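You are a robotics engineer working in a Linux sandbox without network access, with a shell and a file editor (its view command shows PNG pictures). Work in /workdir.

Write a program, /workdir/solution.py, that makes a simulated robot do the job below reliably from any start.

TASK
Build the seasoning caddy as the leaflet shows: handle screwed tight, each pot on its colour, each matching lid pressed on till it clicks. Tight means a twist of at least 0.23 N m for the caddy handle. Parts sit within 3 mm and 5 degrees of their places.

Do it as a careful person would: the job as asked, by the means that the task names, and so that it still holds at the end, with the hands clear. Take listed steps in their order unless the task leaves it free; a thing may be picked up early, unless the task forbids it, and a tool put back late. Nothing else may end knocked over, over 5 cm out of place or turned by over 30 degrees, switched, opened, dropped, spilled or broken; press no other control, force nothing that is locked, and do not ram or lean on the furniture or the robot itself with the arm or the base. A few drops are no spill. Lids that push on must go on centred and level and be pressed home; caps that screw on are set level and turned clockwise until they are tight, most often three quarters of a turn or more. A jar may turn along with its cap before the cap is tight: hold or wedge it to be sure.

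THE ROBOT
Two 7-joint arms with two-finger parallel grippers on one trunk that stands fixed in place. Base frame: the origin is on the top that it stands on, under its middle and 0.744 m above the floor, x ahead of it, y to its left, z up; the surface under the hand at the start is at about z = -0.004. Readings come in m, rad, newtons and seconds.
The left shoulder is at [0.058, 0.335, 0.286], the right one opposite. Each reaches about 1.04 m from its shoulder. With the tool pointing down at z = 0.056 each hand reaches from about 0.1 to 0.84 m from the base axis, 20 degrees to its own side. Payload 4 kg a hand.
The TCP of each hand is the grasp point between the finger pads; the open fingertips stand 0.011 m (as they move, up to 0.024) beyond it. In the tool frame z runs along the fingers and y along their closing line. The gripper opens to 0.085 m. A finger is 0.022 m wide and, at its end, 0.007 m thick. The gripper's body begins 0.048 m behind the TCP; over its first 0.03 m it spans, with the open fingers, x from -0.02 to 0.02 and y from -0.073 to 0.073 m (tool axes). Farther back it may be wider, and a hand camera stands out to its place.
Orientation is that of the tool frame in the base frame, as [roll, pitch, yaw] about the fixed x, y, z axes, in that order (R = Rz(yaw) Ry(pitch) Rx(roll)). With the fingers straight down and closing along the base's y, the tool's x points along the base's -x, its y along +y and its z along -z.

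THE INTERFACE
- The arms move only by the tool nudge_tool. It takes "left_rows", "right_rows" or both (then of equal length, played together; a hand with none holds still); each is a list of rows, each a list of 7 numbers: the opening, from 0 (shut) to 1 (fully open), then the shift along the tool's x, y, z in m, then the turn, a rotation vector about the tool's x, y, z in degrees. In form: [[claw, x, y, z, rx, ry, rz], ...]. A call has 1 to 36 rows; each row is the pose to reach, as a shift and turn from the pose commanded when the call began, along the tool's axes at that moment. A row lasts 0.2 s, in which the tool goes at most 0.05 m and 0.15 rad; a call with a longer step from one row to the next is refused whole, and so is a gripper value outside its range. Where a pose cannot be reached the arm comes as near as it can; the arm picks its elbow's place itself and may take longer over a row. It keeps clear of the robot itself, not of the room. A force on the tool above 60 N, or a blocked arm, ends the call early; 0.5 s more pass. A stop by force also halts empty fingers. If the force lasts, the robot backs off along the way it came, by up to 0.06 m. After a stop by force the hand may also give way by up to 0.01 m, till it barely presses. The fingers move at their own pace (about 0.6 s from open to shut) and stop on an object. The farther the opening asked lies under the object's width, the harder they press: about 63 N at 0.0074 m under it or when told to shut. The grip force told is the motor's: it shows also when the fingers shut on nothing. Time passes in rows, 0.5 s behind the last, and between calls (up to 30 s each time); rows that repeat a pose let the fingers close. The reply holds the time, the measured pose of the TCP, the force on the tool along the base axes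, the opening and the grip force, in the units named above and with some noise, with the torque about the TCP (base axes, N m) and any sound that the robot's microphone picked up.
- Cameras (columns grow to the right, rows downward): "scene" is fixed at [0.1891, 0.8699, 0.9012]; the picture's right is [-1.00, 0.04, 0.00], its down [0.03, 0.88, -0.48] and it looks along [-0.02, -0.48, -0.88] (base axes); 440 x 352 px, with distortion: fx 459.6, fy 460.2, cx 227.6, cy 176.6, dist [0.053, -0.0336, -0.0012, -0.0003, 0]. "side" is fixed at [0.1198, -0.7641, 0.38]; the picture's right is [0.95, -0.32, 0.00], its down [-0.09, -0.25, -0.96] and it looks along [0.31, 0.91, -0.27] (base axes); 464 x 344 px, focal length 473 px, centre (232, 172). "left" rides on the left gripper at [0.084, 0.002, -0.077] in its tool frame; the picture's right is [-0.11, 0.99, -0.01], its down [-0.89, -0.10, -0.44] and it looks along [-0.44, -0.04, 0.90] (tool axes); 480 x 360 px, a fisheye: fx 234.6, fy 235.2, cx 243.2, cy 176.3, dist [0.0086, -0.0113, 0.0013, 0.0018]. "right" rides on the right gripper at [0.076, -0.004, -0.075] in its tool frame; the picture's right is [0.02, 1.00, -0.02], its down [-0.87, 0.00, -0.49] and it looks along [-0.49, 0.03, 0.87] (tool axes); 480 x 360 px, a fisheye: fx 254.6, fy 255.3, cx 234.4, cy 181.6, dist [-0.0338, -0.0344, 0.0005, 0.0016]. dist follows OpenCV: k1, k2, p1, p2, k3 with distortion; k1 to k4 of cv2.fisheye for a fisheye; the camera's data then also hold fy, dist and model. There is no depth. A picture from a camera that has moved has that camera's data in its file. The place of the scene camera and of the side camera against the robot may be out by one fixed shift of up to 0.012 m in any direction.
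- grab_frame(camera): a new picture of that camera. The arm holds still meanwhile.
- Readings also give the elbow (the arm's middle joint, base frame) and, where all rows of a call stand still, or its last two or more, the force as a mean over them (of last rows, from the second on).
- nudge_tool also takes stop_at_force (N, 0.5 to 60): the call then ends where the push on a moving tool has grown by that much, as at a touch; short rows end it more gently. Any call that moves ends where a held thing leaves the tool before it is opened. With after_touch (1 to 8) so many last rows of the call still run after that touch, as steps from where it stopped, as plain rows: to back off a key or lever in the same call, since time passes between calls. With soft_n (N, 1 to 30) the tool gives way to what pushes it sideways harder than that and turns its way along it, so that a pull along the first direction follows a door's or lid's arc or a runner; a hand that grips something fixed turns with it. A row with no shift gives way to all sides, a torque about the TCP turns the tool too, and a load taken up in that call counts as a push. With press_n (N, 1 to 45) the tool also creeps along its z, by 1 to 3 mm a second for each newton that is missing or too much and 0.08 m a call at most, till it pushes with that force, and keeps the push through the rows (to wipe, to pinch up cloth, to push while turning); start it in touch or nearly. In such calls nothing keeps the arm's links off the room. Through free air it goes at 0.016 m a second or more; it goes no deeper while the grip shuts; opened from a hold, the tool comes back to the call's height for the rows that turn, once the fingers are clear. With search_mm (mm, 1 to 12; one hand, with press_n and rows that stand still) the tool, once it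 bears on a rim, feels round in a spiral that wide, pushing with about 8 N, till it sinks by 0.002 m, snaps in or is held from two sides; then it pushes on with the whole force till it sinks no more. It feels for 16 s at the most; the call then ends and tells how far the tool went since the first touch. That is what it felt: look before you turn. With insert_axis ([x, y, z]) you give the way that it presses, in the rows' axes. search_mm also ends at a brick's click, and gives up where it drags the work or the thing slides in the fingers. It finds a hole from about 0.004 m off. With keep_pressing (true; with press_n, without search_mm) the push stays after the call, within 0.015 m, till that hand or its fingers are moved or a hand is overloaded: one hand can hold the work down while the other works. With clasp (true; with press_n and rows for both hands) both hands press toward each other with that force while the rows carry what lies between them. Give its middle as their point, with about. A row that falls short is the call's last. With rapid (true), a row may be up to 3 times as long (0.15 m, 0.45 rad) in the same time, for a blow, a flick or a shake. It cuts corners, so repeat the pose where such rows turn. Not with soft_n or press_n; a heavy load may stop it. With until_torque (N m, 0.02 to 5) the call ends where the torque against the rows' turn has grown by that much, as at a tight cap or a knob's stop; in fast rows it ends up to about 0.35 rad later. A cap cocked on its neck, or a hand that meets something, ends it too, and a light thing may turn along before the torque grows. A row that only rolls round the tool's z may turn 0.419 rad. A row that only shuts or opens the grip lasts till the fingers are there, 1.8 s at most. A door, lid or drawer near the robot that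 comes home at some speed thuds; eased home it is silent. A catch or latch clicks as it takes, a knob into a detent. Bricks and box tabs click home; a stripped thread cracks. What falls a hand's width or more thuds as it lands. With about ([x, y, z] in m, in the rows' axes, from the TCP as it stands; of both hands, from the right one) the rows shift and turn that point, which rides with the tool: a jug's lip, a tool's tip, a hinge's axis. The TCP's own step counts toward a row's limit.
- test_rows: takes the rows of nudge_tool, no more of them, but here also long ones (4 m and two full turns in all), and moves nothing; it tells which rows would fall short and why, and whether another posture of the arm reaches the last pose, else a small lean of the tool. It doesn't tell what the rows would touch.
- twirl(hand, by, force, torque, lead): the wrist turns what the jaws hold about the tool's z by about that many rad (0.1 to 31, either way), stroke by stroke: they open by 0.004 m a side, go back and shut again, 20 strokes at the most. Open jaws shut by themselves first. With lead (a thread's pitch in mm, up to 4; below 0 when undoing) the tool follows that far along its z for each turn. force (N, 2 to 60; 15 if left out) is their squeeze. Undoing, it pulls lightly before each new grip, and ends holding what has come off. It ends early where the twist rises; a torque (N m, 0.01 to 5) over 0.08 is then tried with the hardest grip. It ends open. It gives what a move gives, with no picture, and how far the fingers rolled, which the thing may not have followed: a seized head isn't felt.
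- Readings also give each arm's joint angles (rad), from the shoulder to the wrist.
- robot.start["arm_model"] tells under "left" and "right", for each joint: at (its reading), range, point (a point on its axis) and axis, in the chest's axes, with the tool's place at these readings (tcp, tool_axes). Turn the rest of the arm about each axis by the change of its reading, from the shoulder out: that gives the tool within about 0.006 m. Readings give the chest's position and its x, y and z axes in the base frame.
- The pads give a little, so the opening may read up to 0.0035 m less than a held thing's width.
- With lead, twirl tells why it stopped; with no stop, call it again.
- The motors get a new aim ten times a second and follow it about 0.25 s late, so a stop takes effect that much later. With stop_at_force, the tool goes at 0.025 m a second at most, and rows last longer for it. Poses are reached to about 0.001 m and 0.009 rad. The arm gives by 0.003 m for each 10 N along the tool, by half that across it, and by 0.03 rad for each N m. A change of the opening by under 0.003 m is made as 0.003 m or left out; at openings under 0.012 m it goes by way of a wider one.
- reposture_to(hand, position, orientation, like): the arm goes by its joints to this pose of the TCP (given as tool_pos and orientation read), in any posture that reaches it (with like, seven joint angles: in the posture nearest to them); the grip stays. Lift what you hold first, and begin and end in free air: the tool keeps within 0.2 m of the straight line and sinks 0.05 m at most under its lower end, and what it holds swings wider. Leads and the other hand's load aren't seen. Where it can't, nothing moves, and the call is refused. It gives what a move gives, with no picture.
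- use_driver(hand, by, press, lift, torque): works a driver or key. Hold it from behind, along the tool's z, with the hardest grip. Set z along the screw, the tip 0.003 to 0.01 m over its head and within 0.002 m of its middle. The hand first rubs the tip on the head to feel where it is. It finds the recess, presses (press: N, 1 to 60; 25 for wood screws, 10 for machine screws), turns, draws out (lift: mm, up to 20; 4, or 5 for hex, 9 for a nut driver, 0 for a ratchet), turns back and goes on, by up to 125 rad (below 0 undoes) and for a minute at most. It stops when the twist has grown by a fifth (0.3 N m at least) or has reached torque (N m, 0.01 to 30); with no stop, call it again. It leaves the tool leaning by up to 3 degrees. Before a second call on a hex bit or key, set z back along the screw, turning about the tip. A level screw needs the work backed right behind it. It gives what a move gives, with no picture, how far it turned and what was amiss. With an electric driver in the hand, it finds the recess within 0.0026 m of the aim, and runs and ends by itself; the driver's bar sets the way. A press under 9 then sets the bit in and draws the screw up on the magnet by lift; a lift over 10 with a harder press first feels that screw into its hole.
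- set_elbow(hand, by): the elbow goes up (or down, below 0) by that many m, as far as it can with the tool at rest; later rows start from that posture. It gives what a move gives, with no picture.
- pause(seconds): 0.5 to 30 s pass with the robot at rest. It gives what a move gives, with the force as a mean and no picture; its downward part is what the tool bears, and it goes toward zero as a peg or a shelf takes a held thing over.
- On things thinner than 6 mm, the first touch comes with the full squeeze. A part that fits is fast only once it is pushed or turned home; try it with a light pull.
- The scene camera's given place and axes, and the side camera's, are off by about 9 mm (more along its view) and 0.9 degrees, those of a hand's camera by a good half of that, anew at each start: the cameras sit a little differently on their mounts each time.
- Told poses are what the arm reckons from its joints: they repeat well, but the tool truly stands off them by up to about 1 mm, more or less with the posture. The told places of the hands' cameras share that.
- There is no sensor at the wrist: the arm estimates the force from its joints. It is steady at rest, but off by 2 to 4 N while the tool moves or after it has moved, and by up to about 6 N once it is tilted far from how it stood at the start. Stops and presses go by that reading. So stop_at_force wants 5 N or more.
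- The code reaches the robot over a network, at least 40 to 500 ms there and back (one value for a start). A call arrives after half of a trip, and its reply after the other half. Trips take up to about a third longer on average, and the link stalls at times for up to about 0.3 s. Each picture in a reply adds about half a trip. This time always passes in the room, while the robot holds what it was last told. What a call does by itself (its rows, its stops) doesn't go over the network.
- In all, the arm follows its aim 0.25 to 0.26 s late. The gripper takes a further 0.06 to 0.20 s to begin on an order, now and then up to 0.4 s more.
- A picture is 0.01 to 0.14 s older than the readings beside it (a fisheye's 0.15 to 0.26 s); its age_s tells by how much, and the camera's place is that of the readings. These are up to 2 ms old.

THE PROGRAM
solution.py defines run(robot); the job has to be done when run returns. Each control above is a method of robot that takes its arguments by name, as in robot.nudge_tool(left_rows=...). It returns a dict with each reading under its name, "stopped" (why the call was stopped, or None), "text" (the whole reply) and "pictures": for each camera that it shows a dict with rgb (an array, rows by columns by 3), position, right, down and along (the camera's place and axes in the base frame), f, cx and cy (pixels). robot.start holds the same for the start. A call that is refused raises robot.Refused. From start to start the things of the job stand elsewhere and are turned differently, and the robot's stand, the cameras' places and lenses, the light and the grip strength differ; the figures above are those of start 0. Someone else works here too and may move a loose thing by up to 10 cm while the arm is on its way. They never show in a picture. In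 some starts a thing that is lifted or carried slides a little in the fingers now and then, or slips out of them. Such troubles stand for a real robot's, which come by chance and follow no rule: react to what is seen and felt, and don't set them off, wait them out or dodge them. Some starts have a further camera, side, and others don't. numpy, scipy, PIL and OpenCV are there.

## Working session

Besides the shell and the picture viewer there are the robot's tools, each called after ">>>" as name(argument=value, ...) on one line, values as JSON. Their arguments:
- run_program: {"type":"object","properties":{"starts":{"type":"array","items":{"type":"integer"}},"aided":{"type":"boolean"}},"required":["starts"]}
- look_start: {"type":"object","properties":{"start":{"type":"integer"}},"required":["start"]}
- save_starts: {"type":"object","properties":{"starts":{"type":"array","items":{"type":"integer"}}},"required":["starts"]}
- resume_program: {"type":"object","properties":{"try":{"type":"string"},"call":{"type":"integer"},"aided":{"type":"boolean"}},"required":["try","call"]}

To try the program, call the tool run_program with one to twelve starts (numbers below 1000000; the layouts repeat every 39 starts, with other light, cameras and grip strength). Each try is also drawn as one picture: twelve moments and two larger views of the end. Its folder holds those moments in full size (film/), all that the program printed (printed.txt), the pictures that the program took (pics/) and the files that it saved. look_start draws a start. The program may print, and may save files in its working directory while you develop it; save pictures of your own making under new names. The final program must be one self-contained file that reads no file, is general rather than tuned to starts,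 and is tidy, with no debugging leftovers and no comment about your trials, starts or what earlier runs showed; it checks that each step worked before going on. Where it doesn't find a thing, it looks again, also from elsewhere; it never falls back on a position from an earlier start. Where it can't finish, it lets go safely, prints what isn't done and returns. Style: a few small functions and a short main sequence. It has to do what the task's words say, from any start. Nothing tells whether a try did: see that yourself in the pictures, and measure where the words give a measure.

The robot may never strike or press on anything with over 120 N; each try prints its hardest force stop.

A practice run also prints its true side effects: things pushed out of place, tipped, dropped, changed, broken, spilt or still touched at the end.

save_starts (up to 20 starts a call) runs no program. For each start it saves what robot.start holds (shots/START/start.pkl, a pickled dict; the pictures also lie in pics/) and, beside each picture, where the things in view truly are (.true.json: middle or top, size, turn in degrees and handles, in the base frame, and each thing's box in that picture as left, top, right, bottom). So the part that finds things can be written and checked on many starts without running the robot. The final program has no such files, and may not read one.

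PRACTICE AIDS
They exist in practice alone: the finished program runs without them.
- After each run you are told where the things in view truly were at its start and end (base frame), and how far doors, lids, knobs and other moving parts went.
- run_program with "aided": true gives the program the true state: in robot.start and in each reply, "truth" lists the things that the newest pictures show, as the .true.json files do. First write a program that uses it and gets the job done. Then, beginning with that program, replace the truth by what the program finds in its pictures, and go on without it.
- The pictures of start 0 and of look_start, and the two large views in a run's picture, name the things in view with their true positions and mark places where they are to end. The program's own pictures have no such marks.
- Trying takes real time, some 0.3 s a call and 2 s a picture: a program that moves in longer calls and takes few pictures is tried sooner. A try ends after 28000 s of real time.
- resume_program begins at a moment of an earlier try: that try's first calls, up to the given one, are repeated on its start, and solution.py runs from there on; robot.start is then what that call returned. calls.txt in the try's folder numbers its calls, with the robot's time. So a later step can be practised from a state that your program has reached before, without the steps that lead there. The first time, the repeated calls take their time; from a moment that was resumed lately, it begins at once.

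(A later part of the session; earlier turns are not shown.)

```bash
cd /workdir && ls . src dev runs | head -120 && cat src/10_geometry.py src/20_arm.py
```

```text
.:
cal.pkl
cal3.pkl
dev
found0.pkl
found1.pkl
g1.py
g2.py
g3.py
geo.py
k1.py
lib0.py
mont.py
o0.txt
o1.txt
pics
runs
shots
show.py
solution.py
src
start0
t1.py
t2.py
t3.py
t4.py
t5.py
tr.py
v

dev:
collect.py
off.py
spy.py

runs:
003_start0
004_start13
005_start13
006_start13
007_start13
008_start13
009_start13
010_start13
012_start0
012_start25
012_start8
013_start0
013_start14
013_start16
013_start2
013_start21
013_start23
013_start24
013_start26
013_start29
013_start31
013_start33
013_start37

src:
10_geometry.py
20_arm.py
30_parts.py
40_vision.py
"""Builds the seasoning caddy: spacer, plate, handle, then the pots and their lids."""
import functools
import itertools

import cv2
import numpy as np
from scipy import ndimage, spatial
from scipy.spatial.transform import Rotation

MM = 0.001
X, Y, Z = np.eye(3)
DOWN = np.diag([-1.0, 1.0, -1.0, 1.0])


class Trouble(Exception):
    """A step did not work out."""


# ---------------------------------------------------------------- poses (4 x 4 matrices, singly or stacked)

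def norm(v):
    return np.sqrt(np.einsum("...i,...i", v, v))


def unit(v):
    return v / (norm(v)[..., None] + 1e-12)


def rigid(offset, rotvec):
    offset, rotvec = np.broadcast_arrays(offset, rotvec)
    pose = np.tile(np.eye(4), offset.shape[:-1] + (1, 1))
    pose[..., :3, :3] = Rotation.from_rotvec(rotvec.reshape(-1, 3) * 1.0).as_matrix().reshape(offset.shape + (3,))
    pose[..., :3, 3] = offset
    return pose


def shift(offset):
    return rigid(offset, np.zeros(3))


def turn(axis, degrees):
    return rigid(np.zeros(3), np.radians(degrees)[..., None] * axis)


def inv(pose):
    return np.linalg.inv(pose)


def origin(pose):
    return pose[..., :3, 3]


def axis_of(pose):
    return pose[..., :3, 2]


def rotated(pose, vectors):
    return vectors @ np.swapaxes(pose[..., :3, :3], -1, -2)


def placed(pose, points):
    return rotated(pose, points) + pose[..., None, :3, 3]


def rotvec_of(pose):
    return Rotation.from_matrix(pose[..., :3, :3]).as_rotvec()


def angle(a, b):
    return np.degrees(np.arctan2(norm(np.cross(a, b)), np.sum(a * b, -1)))


def swing(a, b):
    """The shortest turn that takes direction a to direction b."""
    return turn(unit(np.cross(a, b)), angle(a, b))


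def heading(v):
    return np.degrees(np.arctan2(v[..., 1], v[..., 0]))


def compass(degrees):
    return turn(Z, degrees)[..., :3, 0]


def wrap(degrees, period=360):
    return (degrees + period / 2) % period - period / 2


def grid(*values):
    return [g.ravel() for g in np.meshgrid(*values, indexing="ij")]


# ---------------------------------------------------------------- the arms

FULL_OPENING = 0.085
TRAVEL_HEIGHT = 0.26


def overhead(pose):
    return shift(np.maximum(0, TRAVEL_HEIGHT - origin(pose)[..., 2:]) * Z) @ pose


class Arm:
    def __init__(self, robot, name):
        self.robot, self.name = robot, name
        self.side = 1 if name == "left" else -1
        model = robot.start["arm_model"][name]
        joints = np.array(model["point"] + [model["tcp"]]) + robot.start["chest position"]
        self.shoulder = np.r_[joints[0, :2], joints[1, 2]]
        self.upper, self.fore, self.hand = norm(np.diff(joints[1::2], axis=0))
        self.limits = np.array(model["range"]).T
        self.read(robot.start)
        self.opening = min(self.width, FULL_OPENING)
        self.mount = inv(self.pose) @ camera_pose(robot.start["pictures"][name])
        self.mount_error = np.eye(4)
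        self.palette = dict(zip(COLOURS + ("wood",), TINTS))

    def read(self, reply):
        value = lambda key: np.array(reply[f"{self.name}_{key}"])
        self.pose = rigid(value("tool_pos"), Rotation.from_euler("xyz", value("orientation")).as_rotvec())
        self.force, self.torque = value("contact_force"), value("ft_torque")
        self.width, self.angles = float(value("gripper_width")), value("joint angles")
        return reply

    def wrist(self, pose):
        return origin(pose) - self.hand * axis_of(pose) - self.shoulder

    def posture(self, poses):
        """Joint angles with the elbow up, for a stack of tool poses."""
        wrist = self.wrist(poses)
        cosine = (norm(wrist) ** 2 - self.upper ** 2 - self.fore ** 2) / (2 * self.upper * self.fore)
        elbow = np.arccos(np.clip(cosine, -1, 1))
        pitch = np.radians(angle(Z, wrist)) - np.arctan2(np.sin(elbow), self.upper / self.fore + np.cos(elbow))
        rest = inv(turn(Z, heading(wrist)) @ turn(Y, np.degrees(pitch + elbow))) @ poses @ turn(Z, 180)
        roll = wrap(heading(axis_of(rest)), 180)
        rest = turn(Z, -roll) @ rest
        bend, twist = np.arctan2(rest[..., 0, 2], rest[..., 2, 2]), np.arctan2(rest[..., 1, 0], rest[..., 1, 1])
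        return np.stack([-self.side * np.radians(heading(wrist)), pitch, 0 * pitch, elbow,
                         self.side * np.radians(roll), bend, self.side * twist], -1)

    def reaches(self, poses):
        angles = self.posture(poses)
        low, high = self.limits + [[.1, .1, .1, .4, .1, .1, .25], [-.1, -.1, -.1, -.04, -.1, -.1, -.25]]
        return ((angles > low) & (angles < high)).all(-1) & (norm(self.wrist(poses)[..., :2]) > 0.19)

    def follow(self, poses, **options):
        """Goes through the poses, one a row."""
        for first in range(0, len(poses), 20):
            steps = inv(self.pose) @ np.array(poses[first:first + 20])
            rows = np.c_[np.full(len(steps), self.opening / FULL_OPENING), origin(steps), np.degrees(rotvec_of(steps))]
            reply = self.read(self.robot.nudge_tool(**{self.name + "_rows": rows.round(6).tolist()}, **options))
            if reply["stopped"]:
                break
        return reply

    def move(self, goal, step=0.04, **options):
        """Goes straight to the goal."""
        way = inv(self.pose) @ goal
        rows = int(max(norm(origin(way)) / step, norm(rotvec_of(way)) / 0.12)) + 1
        part = np.arange(1, rows + 1)[:, None] / rows
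        return self.follow(self.pose @ rigid(part * origin(way), part * rotvec_of(way)), **options)

    def route(self, goal, rows):
        """Poses on the way to the goal that stay off the arm's own column and the end stop of its wrist."""
        ends = np.array([self.pose, goal])
        part = np.arange(rows + 1) / rows
        blend = lambda pair: pair[0] + np.multiply.outer(part, pair[1] - pair[0])
        reach = origin(ends) - self.shoulder
        radius = np.maximum(norm(blend(reach)[:, :2]), min(0.3, *norm(reach[:, :2])))
        places = self.shoulder + compass(blend(heading(reach))) * radius[:, None] + blend(reach) * Z
        yaw = heading((swing(axis_of(ends), -Z) @ ends @ DOWN)[:, :3, 0])
        change = -self.side * np.degrees(np.diff(self.posture(ends)[:, [0, 6]].sum(1))[0])
        yaw[1] = yaw[0] + change + wrap(yaw[1] - yaw[0] - change)
        return shift(places) @ swing(-Z, blend(axis_of(ends))) @ turn(Z, blend(yaw)) @ DOWN

    def settle(self, goal):
        """Takes up the planned posture at a pose in free air."""
        try:
            self.read(self.robot.reposture_to(
                hand=self.name, position=origin(goal).tolist(), like=self.posture(goal).tolist(),
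                orientation=Rotation.from_matrix(goal[:3, :3]).as_euler("xyz").tolist()))
        except self.robot.Refused as refusal:
            print(f"The {self.name} arm keeps its posture: {refusal}")

    def travel(self, goal):
        """Goes up, across and down to the goal."""
        if origin(self.pose)[2] < TRAVEL_HEIGHT - 0.005:
            self.move(overhead(self.pose))
        route = self.route(overhead(goal), 50)
        steps = inv(route[:-1]) @ route[1:]
        rows = int(50 * max(norm(origin(steps)).max() / 0.044, norm(rotvec_of(steps)).max() / 0.13)) + 1
        self.follow(self.route(overhead(goal), rows)[1:])
        self.settle(overhead(goal))
        if origin(goal)[2] < TRAVEL_HEIGHT:
            self.move(goal)

    def grip(self, opening):
        self.opening = np.clip(opening, 0, FULL_OPENING)
        self.follow([self.pose])


def camera_pose(picture):
    pose = np.eye(4)
    pose[:3] = np.array([picture[key] for key in ("right", "down", "along", "position")]).T
    return rigid(origin(pose), rotvec_of(pose))


def park(arm, beyond):
    """Swings the arm out to its own side, past the given y."""
    out = np.clip(arm.side * (beyond - arm.shoulder[1]), -0.2, 0.28)
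    if arm.side * (origin(arm.pose)[1] - arm.shoulder[1]) < out - 0.01 or angle(axis_of(arm.pose), -Z) > 5:
        bearing = arm.side * np.degrees(np.arcsin(out / 0.28))
        spot = (arm.shoulder + 0.28 * compass(bearing)) * (X + Y) + 0.33 * Z
        arm.travel(shift(spot) @ turn(Z, -30 * arm.side) @ DOWN)


def viewpoint(arm, target, lean, twist, distance):
    """The pose in reach that points at the target, as near as can be to the wished lean and twist of the wrist."""
    tilt, bearing, extra = grid(np.arange(0, 41, 5), np.arange(0, 360, 20), np.arange(-60, 61, 20))
    back = (turn(Z, bearing) @ turn(Y, tilt))[:, :3, 2]
    yaw = heading(target - arm.shoulder) + twist + extra
    poses = shift(target) @ swing(Z, back) @ turn(Z, yaw) @ DOWN @ shift([0.36 * distance - 0.05, 0, -distance])
    wrist = arm.wrist(poses) + arm.shoulder
    fine = arm.reaches(poses) & arm.reaches(overhead(poses)) & (wrist[:, 0] < 0.56) & (wrist[:, 0] > 0.14)
    fine &= norm((origin(poses) - arm.shoulder)[:, :2]) > 0.2
    fine &= norm((wrist - arm.shoulder * [1, -1, 1])[:, :2]) > 0.22
    return poses[np.argmin(angle(back, lean + Z) + 0.2 * abs(extra) + 1000 * ~fine)]
```

```bash
cd /workdir && cat src/30_parts.py src/40_vision.py
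```

```text
# ---------------------------------------------------------------- the parts (mm) and the gripper (m)

COLOURS = ("green", "red", "yellow", "white")
TINTS = (-0.5, -0.45), (1, -0.1), (0.3, -1), (0.05, -0.05), (0.3, -0.2)
WELLS = 36.1 * np.array([[1, 1, 0], [-1, 1, 0], [-1, -1, 0], [1, -1, 0]])
WELL_RADIUS, DISC_RADIUS, WELL_FLOOR = 26.3, 21.2, 14.3


def circle(radius, centre):
    out = compass(np.linspace(0, 360, int(2 * radius) + 8, endpoint=False))
    return centre + radius * out, np.cross(Z, out)


def line(start, end):
    count = int(norm(end - start) / 3) + 1
    return start + np.outer((np.arange(count) + 0.5) / count, end - start), np.tile(unit(end - start), (count, 1))


def joined(curves):
    return [np.vstack(side) for side in zip(*curves)]


class Shape:
    """A turned body: its profile and the rings that show on it, as (radius, height). It may stand on a square
    slab with four holes: (half its width, its thickness, the height of the holes' floor)."""

    def __init__(self, profile, rings=(), slab=None):
        self.profile, self.slab = np.array(profile, float), slab
        self.height, self.radius = self.profile[-1, 1], slab[0] * 2 ** 0.5 if slab else self.profile[:, 0].max()
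        self.marks = [circle(radius, height * Z) for radius, height in rings]
        self.creases = [circle(radius, height * Z) for radius, height in profile]
        if slab:
            for level in (0 * Z, slab[1] * Z):
                corners = np.sign(WELLS) * slab[0] + level
                self.creases += [line(corners[i - 1], corners[i]) for i in range(4)]
                self.creases += [circle(WELL_RADIUS, well + level) for well in WELLS if level[2] > slab[2]]
            self.marks += [circle(DISC_RADIUS, well + slab[2] * Z) for well in WELLS if slab[2] > 0]
        heights = np.arange(1, self.height, 3.0)
        sides = [circle(self.radius_at(height), height * Z) for height in heights]
        self.skin = joined(self.creases + sides)[0]
        self.sketches = np.array([self.sketch(slant, joined(sides)[0]) for slant in range(3, 184, 6)], np.float32)

    def radius_at(self, height):
        return np.interp(height, self.profile[:, 1], self.profile[:, 0])

    def gap(self, points):
        """About how far the points lie outside the body."""
        x, y, z = np.moveaxis(points, -1, 0)
        gap = np.maximum(np.hypot(x, y) - self.radius_at(z), z - self.height)
        if self.slab:
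            half, thickness, floor = self.slab
            hole = np.minimum(WELL_RADIUS - np.hypot(abs(x) - WELLS[0, 0], abs(y) - WELLS[0, 0]), z - floor)
            gap = np.minimum(gap, np.max([abs(x) - half, abs(y) - half, z - thickness, hole], 0))
        return np.maximum(gap, -z)

    def outline(self, eye):
        """Points and directions of the silhouette and of the marks that show from the eye."""
        flanks = []
        for (r0, z0), (r1, z1) in zip(self.profile, self.profile[1:]):
            cosine = (r0 + (r1 - r0) * (eye[2] - z0) / (z1 - z0)) / (norm(eye[:2]) + 1e-9)
            if abs(cosine) < 1:
                for out in compass(heading(eye) + np.degrees(np.arccos(cosine)) * np.array([-1, 1])):
                    flanks.append(line(r0 * out + z0 * Z, r1 * out + z1 * Z))
        points, ways = joined(self.marks + self.creases + flanks)
        rays = unit(eye - points)[:, None] * np.geomspace(0.7, 70, 30)[:, None]
        shown = self.gap(points[:, None] - rays).min(1) > -0.2
        shown[:sum(len(mark[0]) for mark in self.marks)] = True
        shown &= self.gap(points[:, None] + rays).min(1) > -0.2
        return points[shown], ways[shown]

    def sketch(self, slant, sides):
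        """A few points of the outline, the same a little farther along it, and of the surface, seen at a slant."""
        sight = turn(Y, slant)[:3, 2]
        points, ways = self.outline(self.height / 2 * Z + 350 * sight)
        facing = self.gap(sides[:, None] + np.outer([3, 6, 12, 24, 48], sight)).min(1)
        spread = lambda items: items[np.linspace(0, len(items) - 1, 40).astype(int)]
        return spread(points), spread(points + ways), spread(sides[facing >= 0.6 * facing.max() - 1e-6])


BASE = Shape([(3.7, 0), (3.7, 84)], slab=(75, 17.7, WELL_FLOOR))
PLATE = Shape([(10.3, 0), (10.3, 24)], [(3.3, 24)], slab=(71, 4, -9))
SPACER = Shape([(10.2, 0), (10.2, 26)], [(3.3, 0), (3.3, 26)])
HANDLE = Shape([(10.1, 0), (10.2, 18), (7.4, 26), (7.4, 47), (15.4, 55.5), (15.4, 70), (10.8, 73.6)], [(4.2, 0)])
POT = Shape([(25, 0), (25, 61), (24, 62)], [(21.9, 62)])
LID = Shape([(19.5, 0), (22, 3), (22, 6.5), (25.6, 6.6), (25.6, 8.2), (6.5, 14), (8.2, 23), (8.2, 27.3), (6, 29)], [(8.2, 27.3)])


class Part:
    def __init__(self, name, shape, colour="wood"):
        self.name, self.shape, self.colour = name, shape, colour
        self.pose, self.size = None, MM

    def frame(self, pose=None):
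        """From the shape's millimetres to the robot's base frame."""
        return (self.pose if pose is None else pose) @ np.diag([self.size] * 3 + [1])

    def middle(self):
        return origin(self.pose) + axis_of(self.pose) * self.size * self.shape.height / 2

    def skin(self):
        return placed(self.frame(), self.shape.skin)

    def hides(self, points, eye):
        points, eye = placed(inv(self.frame()), points), placed(inv(self.frame()), eye)
        rays, reach = unit(eye - points), np.hypot(self.shape.radius, self.shape.height / 2) + 2
        offset = self.shape.height / 2 * Z - points
        hidden = norm(np.cross(offset, rays)) < reach
        along = np.maximum(3, np.sum(offset * rays, 1)[hidden, None] + np.arange(-reach, reach, 2.5))
        hidden[hidden] = (self.shape.gap(points[hidden, None] + along[..., None] * rays[hidden, None]) < 1).any(1)
        return hidden


def fingertip(width):
    """How far the fingertips stand beyond the TCP at this opening."""
    return np.sqrt(0.057 ** 2 - (width / 2 - 0.006) ** 2) - 0.0327


def gripper_boxes(width):
    """Lower and upper corners of boxes that cover the hand, in the tool frame."""
    y, tip = width / 2, fingertip(width)
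    finger = [[[-.011, y, tip - .02], [.011, y + .008, tip]],
              [[-.011, y, tip - .04], [.011, y + .014, tip - .02]],
              [[-.018, y - .002, tip - .062], [.018, y + .031, tip - .038]],
              [[-.02, 0, -.11], [.02, .063 + y / 4, tip - .058]]]
    other = [np.sort(np.array(box) * [1, -1, 1], 0) for box in finger]
    body = [[[-.038, -.04, -.16], [.038, .04, -.07]], [[-.06, -.025, -.125], [0, .025, -.08]],
            [[.04, -.025, -.12], [.108, .025, -.068]], [[0, -.046, -.19], [.088, .046, -.14]],
            [[-.045, -.045, -.36], [.045, .045, -.15]]]
    return np.array(finger + other + body)


def box_points(boxes, count=2):
    share = np.array(list(itertools.product(np.linspace(0, 1, count), repeat=3)))
    return boxes[:, :1] + share * (boxes[:, 1:] - boxes[:, :1])


# ---------------------------------------------------------------- pictures

BORDER = 80
RANDOM = np.random.default_rng(0)


def blur(image, pixels):
    return cv2.GaussianBlur(image, (0, 0), pixels)


class View:
    """A picture from a hand's camera: where the hand leaves it free, its tones and the directions of its edges."""

    def __init__(self, arm, picture):
        self.arm, self.picture, self.told = arm, picture, camera_pose(picture)
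        rgb = blur(np.pad(np.float32(picture["rgb"]), [(BORDER, BORDER)] * 2 + [(0, 0)]), 0.8)
        self.free = cv2.erode(np.uint8(blur(rgb, 2).max(2) > 6), np.ones((15, 15)))
        for box in box_points(gripper_boxes(arm.width)[:8], 3):
            cv2.fillConvexPoly(self.free, cv2.convexHull(np.int32(self.pixels(placed(arm.pose, box)))), 0)
        self.tones = np.log(rgb + 16) @ np.float32([[0.3, 1, 0], [0.5, -1, -1], [0.2, 0, 1]])
        slope = cv2.Sobel(self.tones, -1, 1, 0, scale=1 / 8) + 1j * cv2.Sobel(self.tones, -1, 0, 1, scale=1 / 8)
        doubled = -(slope ** 2).sum(2)
        doubled *= self.free / (abs(doubled) + blur(abs(doubled), 2) + 3e-4)
        self.edges = [gain * (blur(doubled.real, width) - 1j * blur(doubled.imag, width))
                      for width, gain in ((0.6, 1.7), (1.5, 2.2))]

    @property
    def pose(self):
        return self.told @ self.arm.mount_error

    def pixels(self, points):
        x, y, z = np.moveaxis(placed(inv(self.pose), points), -1, 0)
        radius, lens = np.hypot(x, y) + 1e-9, self.picture
        theta = np.arctan2(radius, z)
        factor = theta * np.polyval([*lens["dist"][::-1], 1], theta ** 2) / radius
        return np.stack([lens["cx"] + lens["f"] * factor * x, lens["cy"] + lens["fy"] * factor * y], -1) + BORDER

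    def index(self, pixels):
        whole = np.int64(np.rint(pixels))
        return whole[..., 1] * self.free.shape[1] + whole[..., 0]

    def inside(self, pixels):
        return np.clip(pixels, BORDER / 2, np.array(self.free.shape[::-1]) - BORDER / 2)

    def shows(self, points):
        return self.free.take(self.index(self.inside(self.pixels(points)))) > 0

    @functools.lru_cache(24)
    def likeness(self, tint, white):
        distance = norm(self.tones[..., 1:] - np.float32(tint)) / float(0.17 + 0.4 * norm(np.subtract(tint, white)))
        return np.exp(-distance ** 2) * self.free


def view_weights(views, points, count):
    """For each point, the weights of the so many nearest views that show it."""
    weights = np.array([view.shows(points[:, None] + 0.015 * np.sign(WELLS)).mean(1) ** 2
                        / norm(points - origin(view.pose)) ** 2 for view in views])
    return weights * (weights >= np.sort(weights, 0)[-count:][0])


def nearest(views, point, count):
    return list(itertools.compress(views, view_weights(views, point[None], count)[:, 0]))


def match(part, poses, offsets, views, coarse=False):
    """How well the part's outline and colour agree with the pictures (0 to 1), for each pose and each offset from it."""
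    middles = origin(poses) + axis_of(poses) * part.size * part.shape.height / 2
    total, seen = np.zeros((2, len(poses), len(offsets)))
    for view, weight in zip(views, view_weights(views, middles, 4 if coarse else 6)):
        some = weight > 0
        if not some.any():
            continue
        eye = np.einsum("ni,nij->nj", origin(view.pose) - middles[some], poses[some, :3, :3]) * (not part.shape.slab)
        sketch = part.shape.sketches[np.int32(angle(eye, Z) / 6), :, ::1 + coarse]
        edge, onward, surface = view.pixels(placed(part.frame(poses[some] @ turn(Z, heading(eye))), sketch.swapaxes(0, 1)))
        moves = view.index(view.pixels(middles[some, None] + offsets) - view.pixels(middles[some, None]))[..., None]
        read = lambda image, pixels: image.take(view.index(view.inside(pixels))[:, None] + moves, mode="clip")
        ways = np.complex64(unit(onward - edge) @ [1, 1j]) ** 2
        outline = (read(view.edges[coarse], edge) @ ways[..., None])[..., 0].real / ways.shape[1]
        colour = read(view.likeness(view.arm.palette[part.colour], view.arm.palette["white"]), surface[:, ::3]).mean(2)
        total[some] += weight[some, None] * outline * (0.2 + 0.8 * np.sqrt(colour))
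        seen[some] += weight[some, None] * read(view.free, edge[:, ::1 + coarse]).mean(2)
    return total / np.maximum(seen, 7) * np.where(poses[:, 2, 2:3] < -0.4, 0.75, 1)


def lowest(part, poses):
    radius, height = part.shape.profile.T * part.size
    up = axis_of(poses)
    return origin(poses)[..., 2:] + (up[..., 2:] * height - norm(up[..., :2])[..., None] * radius).min(-1, keepdims=True)


def first_guesses(part, views, tiles, level):
    """The part standing, leaning or lying on those tiles that show its colour."""
    spots = tiles[:, None] + np.array(grid([-0.012, 0, 0.012], [-0.012, 0, 0.012], [0.005, 0.025])).T
    weights = view_weights(views, tiles, 6)
    colour = [view.likeness(view.arm.palette[part.colour], view.arm.palette["white"])
              .take(view.index(view.inside(view.pixels(spots)))).max(1) for view in views]
    tiles = tiles[np.sum(weights * colour, 0) >= 0.2 * weights.sum(0)]
    stances = [(0, 48)] if part.shape.slab else [(0, 1), (14, 6), (28, 10), (88, 24), (130, 10), (180, 1)]
    turns = np.vstack([turn(Z, np.arange(count) * 360 / count) @ turn(Y, tilt) for tilt, count in stances])
    turns = turns[:12 if part.shape.slab else None] @ shift(-part.size * part.shape.height / 2 * Z)
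    return (shift(tiles[:, None] - lowest(part, turns) * Z) @ turns).reshape(-1, 4, 4)


def locate(part, views, centre, reach, others):
    """Gives the part its best pose within reach (x, y) of the centre, and returns its match. The part rests between
    the centre's height, which is the board's, and the table, and off the other parts."""
    tiles = centre + np.array(grid(*(0.04 * np.arange(-(half // 0.04), half // 0.04 + 1) for half in reach), [0])).T
    taken = [spatial.ConvexHull(other.skin()[:, :2]).equations for other in others]
    middle = shift(part.size * part.shape.height / 2 * Z)

    def best(poses, offsets, coarse):
        scores = np.vstack([match(part, some, offsets, views, coarse) for some in np.array_split(poses, len(poses) // 500 + 1)])
        scores *= abs(lowest(part, poses) + offsets[:, 2] - centre[2] + 0.006) < 0.009
        poses = shift(offsets[scores.argmax(1)]) @ poses
        vacant = np.all([((poses @ middle)[:, [0, 1, 3], 3] @ sides.T).max(1) > 0 for sides in taken], 0)
        return poses, scores.max(1) * np.where(vacant, 1, 0.4)

    across = np.arange(-0.0175, 0.02, 0.005)
    poses, scores = best(first_guesses(part, views, tiles, centre[2]), np.array(grid(across, across, [-0.001, -0.01])).T, True)
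    poses = poses[np.argsort(-scores)[:600]]
    near = norm(origin(poses @ middle)[:, None] - origin(poses @ middle)) < 0.02
    poses = poses[np.tril(near, -1).sum(1) < 4]
    wobble = np.array([0.02, 0.02, 0.06] if part.shape.slab else [0.15] * 3)
    for spread, count in ((1, 60), (0.7, 30), (0.5, 12), (0.3, 6)):
        steps = RANDOM.normal(0, spread * wobble, (len(poses[:count]), 12, 3)) * (np.arange(12) > 0)[:, None]
        poses = (poses[:count, None] @ middle @ rigid(0 * Z, steps) @ inv(middle)).reshape(-1, 4, 4)
        poses, scores = best(poses, np.array(grid(*[range(-2, 3)] * 3)).T * [0.0015, 0.0015, 0.0025] * spread, False)
        winners = np.arange(0, len(poses), 12) + scores.reshape(-1, 12).argmax(1)
        poses = poses[winners[np.argsort(-scores[winners])]]
        TRACE[:] = TRACE + [(scores[winners][np.argsort(-scores[winners])][i], None, origin(poses[i] @ middle)) for i in range(len(poses))]
    part.pose = poses[0]
    fit([part], nearest(views, part.middle(), 6), others, (2, 2, 2))
    return agreement(part, views)


def agreement(part, views):
    return match(part, part.pose[None], np.zeros((1, 3)), views)[0, 0]


TRACE = []
def edge_offsets(part, view, others, reach):
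    """Points of the part's outline, their pixels per metre across it, and how many pixels off the edges lie."""
    eye = origin(view.pose)
    points, ways = part.shape.outline(placed(inv(part.frame()), eye)[0])
    points, ways = placed(part.frame(), points), rotated(part.pose, ways)
    shown = view.shows(points)
    for other in others:
        if other is not part and other.pose is not None:
            shown &= ~other.hides(points, eye)
    points, ways = points[shown], ways[shown]
    pixels = view.pixels(points)
    slopes = (view.pixels(points[:, None] + 1e-5 * np.eye(3)) - pixels[:, None]) / 1e-5
    across = unit(np.einsum("ni,nij->nj", ways, slopes))[:, ::-1] * [1, -1]
    steps = np.arange(-reach - 1, reach + 1.01, 0.25)
    if not len(points):
        return points, points, np.zeros(0), np.zeros(0)
    strips = cv2.remap(view.tones, np.float32(pixels[:, None] + across[:, None] * steps[:, None]), None, cv2.INTER_CUBIC)
    contrast = ndimage.gaussian_filter1d(norm(strips[:, 6:] - strips[:, :-6]), 1.5, mode="nearest")
    before, at, after, steps = contrast[:, :-2], contrast[:, 1:-1], contrast[:, 2:], steps[4:-4]
    peaks = at * ((at > before) & (at >= after))
    pick = np.arange(len(points)), (peaks * np.exp(-(steps / reach) ** 2)).argmax(1)
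    offsets = steps[pick[1]] + 0.125 * np.clip((before - after) / (before + after - 2 * at - 1e-9), -1, 1)[pick]
    return points, np.einsum("nij,nj->ni", slopes, across), offsets, np.clip(peaks[pick] / 0.15 - 0.15, 0, 1)


def fit(group, views, others=(), reaches=(4, 3, 2, 2), doubt=(0.01, 0.2), calibrate=False):
    """Moves a rigid group of parts so that its outline lies on the pictures' edges. doubt: how far (m, rad) its pose
    may be out. With calibrate, also corrects the parts' size and how the cameras sit on the hands."""
    arms = list(dict.fromkeys(view.arm for view in views)) * calibrate
    doubts = np.r_[doubt[0] * np.ones(3), doubt[1] * np.ones(3), [0.1] * calibrate, ([0.005] * 3 + [0.01] * 3) * len(arms)]
    moved = np.zeros(len(doubts))
    for reach in reaches:
        pivot, rows = group[0].middle(), []
        for view, part in itertools.product(views, group):
            points, slopes, offsets, weights = edge_offsets(part, view, others, reach)
            columns = [slopes, np.cross(points - pivot, slopes)]
            columns += [np.sum(slopes * (points - origin(part.pose)), 1)] * calibrate
            for arm in arms:
                columns += [-rotated(inv(view.pose), v) * (arm is view.arm)
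                            for v in (slopes, np.cross(points - origin(view.pose), slopes))]
            rows.append(np.column_stack(columns + [offsets, weights]))
        rows = np.vstack(rows)
        system, offsets, step = rows[:, :-2] * doubts, rows[:, -2], 0 * moved
        for scale in (1, 0.5, 0.3, 0.3):
            weighted = system.T * 0.5 * rows[:, -1] / (1 + ((offsets - system @ step) / (scale * reach)) ** 2)
            step = np.linalg.solve(weighted @ system + np.eye(len(step)), weighted @ offsets - moved)
        moved, step = moved + step, step * doubts
        for part in group:
            part.pose = rigid(pivot + step[:3], step[3:6]) @ shift(-pivot) @ part.pose
            part.size *= 1 + sum(step[6:7])
        for arm, change in zip(arms, step[7:].reshape(-1, 2, 3)):
            arm.mount_error = arm.mount_error @ rigid(*change)
```

```bash
cd /workdir && cat dev/spy.py dev/collect.py dev/off.py; echo ------; cat t2.py; echo -----; cat t1.py; echo ----; cat tr.py show.py
```

```text
# ================================================================ development only
import pickle as _pickle, time as _time
LOG, TRUTH, _LINES, _print = [], {}, [], print


def dbg(*a):
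    _LINES.append(" ".join(str(x) for x in a))


def print(*a):
    dbg(*a); _print(*a)


np.set_printoptions(precision=4, suppress=True, linewidth=200)


class Spy:
    def __init__(s, robot):
        s.r, s.start, s.Refused, s.n, s.last = robot, robot.start, robot.Refused, 0, robot.start
        s.note(robot.start)

    def note(s, r):
        for t in r.get("truth") or []:
            TRUTH[t["name"]] = t

    def __getattr__(s, name):
        def call(**k):
            s.n += 1
            try:
                r = getattr(s.r, name)(**k)
            except s.Refused as e:
                dbg(f"   #{s.n} {name} REFUSED {e}")
                raise
            s.note(r)
            h = k.get("hand") or k.get("camera") or ("left" if "left_rows" in k else "right")
            if name == "grab_frame":
                q = r if h + "_tool_pos" in r else s.last
                LOG.append(dict(tag=str(s.n), hand=h, pic=r["pictures"][h], truth=r.get("truth"), p=q.get(h + "_tool_pos"),
                                o=q.get(h + "_orientation"), w=q.get(h + "_gripper_width")))
                dbg(f"   #{s.n} pic {len(LOG) - 1} {h}")
            elif h + "_tool_pos" in r:
                s.last = r
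                extra = [l[:150] for l in r["text"].split("\n") if not l.startswith(("left_", "right_", "chest", "time_s", "left joints", "right joints"))]
                opts = {a: b for a, b in k.items() if not a.endswith("rows") and a not in ("hand", "position", "orientation", "like")}
                dbg(f"   #{s.n} {name[:5]} {h[0]} {len(k.get(h + '_rows', []))} t{r['time_s']:.0f} p{r[h + '_tool_pos']} q{np.round(r[h + '_joint angles'], 2).tolist()}"
                      f" F{r[h + '_contact_force']} T{r[h + '_ft_torque']} w{r[h + '_gripper_width']} g{r[h + '_grasp_force']}", opts or "", extra or "")
            return r
        return call


_run = run


def run(robot):
    t0, c0 = _time.time(), _time.process_time()
    try:
        _run(Spy(robot))
    finally:
        print("real", round(_time.time() - t0), "cpu", round(_time.process_time() - c0))
        open("dbg.txt", "w").write("\n".join(_LINES) + "\n")
        _pickle.dump(LOG, open("log.pkl", "wb"))


def run(robot):
    arms = [Arm(robot, n) for n in ("left", "right")]
    mid = np.array([0.32, np.mean([origin(a.pose)[1] for a in arms]), 0])
    if mid[1] < 0: arms.reverse()
    def shot(arm, T):
        arm.travel(T); arm.follow([T]); robot.grab_frame(camera=arm.name)
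        dbg("      want", origin(T), arm.posture(T).round(2), "err", origin(inv(T) @ arm.pose) * 1e3)
    park(arms[1], mid[1] + arms[1].side * 0.3)
    shot(arms[0], viewpoint(arms[0], mid, 0 * Z, -heading(mid - arms[0].shoulder), 0.34))
    base = np.array(TRUTH["caddy base"]["centre"]) * [1, 1, 0]
    for arm, other in (arms, arms[::-1]):
        park(other, base[1] + other.side * 0.42)
        for lean, twist, d in (((0, 0), 0, .2), ((-.45, 0), 120, .24), ((.3, .4 * arm.side), 30, .24), ((.2, -.2 * arm.side), -120, .24)):
            shot(arm, viewpoint(arm, base, np.r_[lean, 0], twist, d))
        for off, twist in (((-.08, .16), -120), ((.1, .16), -40), ((.08, .29), 40), ((-.08, .29), 120)):
            shot(arm, viewpoint(arm, base + [off[0], off[1] * arm.side, 0], 0 * Z, twist, .26))
import sys,glob,pickle,time,types
sys.path.insert(0,'/workdir')
import os
os.environ['OPENBLAS_NUM_THREADS']='1'
from show import load,rundir
from mont import mont
for f in sorted(glob.glob('/workdir/src/*.py')): exec(compile(open(f).read(),f,'exec'))
cv2.setNumThreads(1)
np.set_printoptions(precision=2,suppress=True,linewidth=200)
def fake_arms(s=0):
    r=types.SimpleNamespace(start=pickle.load(open(f'/workdir/shots/{s%39}/start.pkl','rb')))
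    A={n:Arm(r,n) for n in('left','right')}
    return A
def mkview(A,l):
    a=A[l['hand']]; a.width=l['w']; a.pose=rigid(np.array(l['p']),Rotation.from_euler('xyz',l['o']).as_rotvec()); return View(a,l['pic'])
def truths(L):
    T={}
    for l in L:
        for t in l['truth'] or []: T[t['name']]=t
    return T
def draw(v,parts,k=2,mask=False,crop=None):
    im=v.picture['rgb'][...,::-1].copy()
    if mask: im[...,0][v.free==0]=120
    im=cv2.resize(im,None,fx=k,fy=k,interpolation=cv2.INTER_CUBIC)
    for p in parts:
        if p.pose is None: continue
        P=edge_offsets(p,v,parts,2)[0]
        for u in v.pixels(P)-BORDER: cv2.circle(im,tuple(((u+.5)*k*8-4).astype(int).tolist()),6,(255,255,0),-1,cv2.LINE_AA,3)
    if crop is not None:
        u=v.pixels(crop[0][None])[0]-BORDER; im=cv2.getRectSubPix(im,(crop[1]*k,crop[1]*k),(float(u[0]*k),float(u[1]*k)))
    return cv2.rotate(im,cv2.ROTATE_180)
def read_pal(base,VS):
    ring=circle(12,WELL_FLOOR*Z)[0]
    spots=np.array([w+ring for w in WELLS]+[circle(13,18*Z)[0][:len(ring)]])
    out={}
    for arm in {v.arm for v in VS}:
        use=nearest([v for v in VS if v.arm is arm],base.middle(),5)
        tints=np.median([v.tones.reshape(-1,3)[v.index(v.inside(v.pixels(placed(base.frame(),spots)))),1:] for v in use],(0,2))
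        order=max(itertools.permutations(range(4)),key=lambda o:np.sum(tints[list(o)]*[[-1,0],[1,0],[0,-1],[0,0]]))
        arm.palette=dict(zip(COLOURS+('wood',),map(tuple,tints[list(order)+[4]])))
    return order
def all_parts(size):
    P=[Part('four hole plate',PLATE),Part('caddy handle',HANDLE)]+[Part(c+' pot lid',LID,c) for c in COLOURS]+[Part(c+' seasoning pot',POT,c) for c in COLOURS]+[Part('wooden spacer',SPACER)]
    for p in P: p.size=size
    return P
def scene(d):
    L=pickle.load(open(d+'/log.pkl','rb')); A=fake_arms(); VS=[mkview(A,l) for l in L]; T=truths(L)
    base=Part('caddy base',BASE); base.pose,base.size,me=pickle.load(open('cal.pkl','rb'))[d]
    for n in A: A[n].mount_error=me[n]
    read_pal(base,VS); return A,VS,T,base
------
exec(open('dev/off.py').read())
ds=list(pickle.load(open('cal.pkl','rb')))[int(sys.argv[1])::2]; out={}
for d in ds:
    A,VS,T,base=scene(d); t0=time.time()
    P=all_parts(base.size); line_=[]; known=[base]
    for p in P:
        TRACE.clear(); sc=locate(p,VS,origin(base.pose),(.27,.48),known); known.append(p); t=T[p.name]
        e=(p.middle()-t['centre'])*1e3; tl=angle(axis_of(p.pose),Z)
        rival=max([c[0] for c in TRACE if norm(c[2]-t['centre'])>.015]+[0]); rank=[i for i,c in enumerate(TRACE) if norm(c[2]-t['centre'])<.015]+[99]
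        bad=norm(e)>5 or abs(tl-t['tilt'])>7 and (p.shape is not SPACER or abs(180-tl-t['tilt'])>7)
        if bad: print('   BAD',p.name,e,round(tl),t['tilt'])
        if rival>sc-.12: c=max([c for c in TRACE if norm(c[2]-t['centre'])>.015],key=lambda c:c[0]); n=min(T,key=lambda n:norm(c[2]-T[n]['centre'])); print('      close',p.name,'vs',n,(c[2]-T[n]['centre'])*1e3)
        line_.append(f'{sc:.2f}/{rival:.2f}#{rank[0]}'.replace('0.','.').replace('#0',''))
    print(d[5:],*line_,round(time.time()-t0))
    out[d]={p.name:p.pose for p in P}
pickle.dump(out,open(f'found{sys.argv[1]}.pkl','wb'))
-----
exec(open('dev/off.py').read())
out={}
for d in sorted(glob.glob('runs/013_*')+glob.glob('runs/012_start[28]*')):
    L=pickle.load(open(d+'/log.pkl','rb'))
    if not L: continue
    A=fake_arms(); VS=[mkview(A,l) for l in L]; T=truths(L); tb=T['caddy base']
    t0=time.time()
    base=Part('base',BASE); c=np.array(tb['centre'])
    x,y=grid(c[0]+np.arange(-.03,.03,.006),c[1]+np.arange(-.03,.03,.006))
    Ls=search(base,VS[:1],np.c_[x,y,0*x],0.01); base.pose=Ls[0]
    e0=(origin(base.pose)-[c[0],c[1],tb['foot_top_z'][0]])*1e3
    m0=match(base,Ls,VS[:1])
    fit([base],VS[:1],doubt=(0.005,np.array([.002,.002,.2])),calibrate=True)
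    use=nearest(VS,base.middle(),20)
    base.pose=shift(origin(base.pose))@turn(Z,heading(base.pose[:3,0]))
    fit([base],use,reaches=(12,12,8,6,4,3,2,2),doubt=(0.02,np.array([.0002,.0002,.2])),calibrate=True)
    print(d,e0,m0[:3],'err',(origin(base.pose)-[c[0],c[1],tb['foot_top_z'][0]])*1e3,round(wrap(heading(base.pose[:3,0])-tb['yaw'],90),1),round(base.size*150e3,1),tb['size'][0],round(time.time()-t0,1))
    print('   ',[ (origin(a.mount_error)*1e3).round(1).tolist()+np.degrees(rotvec_of(a.mount_error)).round(2).tolist() for a in A.values()],np.array([match(base,base.pose[None],[v])[0] for v in use]))
    out[d]=(base.pose,base.size,{n:a.mount_error for n,a in A.items()})
pickle.dump(out,open('cal.pkl','wb'))
mont([draw(mkview(A,L[i]),[base],2,True) for i in (1,3,9,11)],'v/a.png',2)
----
import json,glob
def truth(s):
    T={}
    for f in glob.glob(f'shots/{s}/pics/*.true.json'):
        for t in json.load(open(f))['things']: T[t['name']]=t
    return T
if __name__=='__main__':
    A={s:truth(s) for s in range(39)}
    names=sorted({n for T in A.values() for n in T})
    print(names)
    for n in ['caddy base','wooden spacer','four hole plate','caddy handle','bamboo board']:
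        print(n)
        for s,T in A.items():
            t=T.get(n)
            if t: print(' ',s,*t['centre'],'|',*t['size'],'|',t['yaw'],t['tilt'],t['foot_top_z'])
import pickle,cv2,sys,glob
from mont import mont
def rundir(run):
    a,_,b=str(run).partition('_'); return sorted(glob.glob(f'runs/{int(a):03d}_start{b or "*"}'))[0]
def load(run): return pickle.load(open(rundir(run)+'/log.pkl','rb'))
if __name__=='__main__':
    L=load(sys.argv[1]); sc=float(sys.argv[2]); idx=eval(sys.argv[3]) if len(sys.argv)>3 else range(len(L))
    ims=[]
    for i in idx:
        im=cv2.rotate(L[i]['pic']['rgb'][...,::-1],cv2.ROTATE_180) if L[i]['pic'].get('model')=='fisheye' else L[i]['pic']['rgb'][...,::-1].copy()
        cv2.putText(im,f"{i} {L[i]['tag']}",(2,12),0,0.45,(0,255,255),1); ims.append(im)
    print(len(L))
    mont(ims,'v/a.png',int(round(4/sc)),sc)
```

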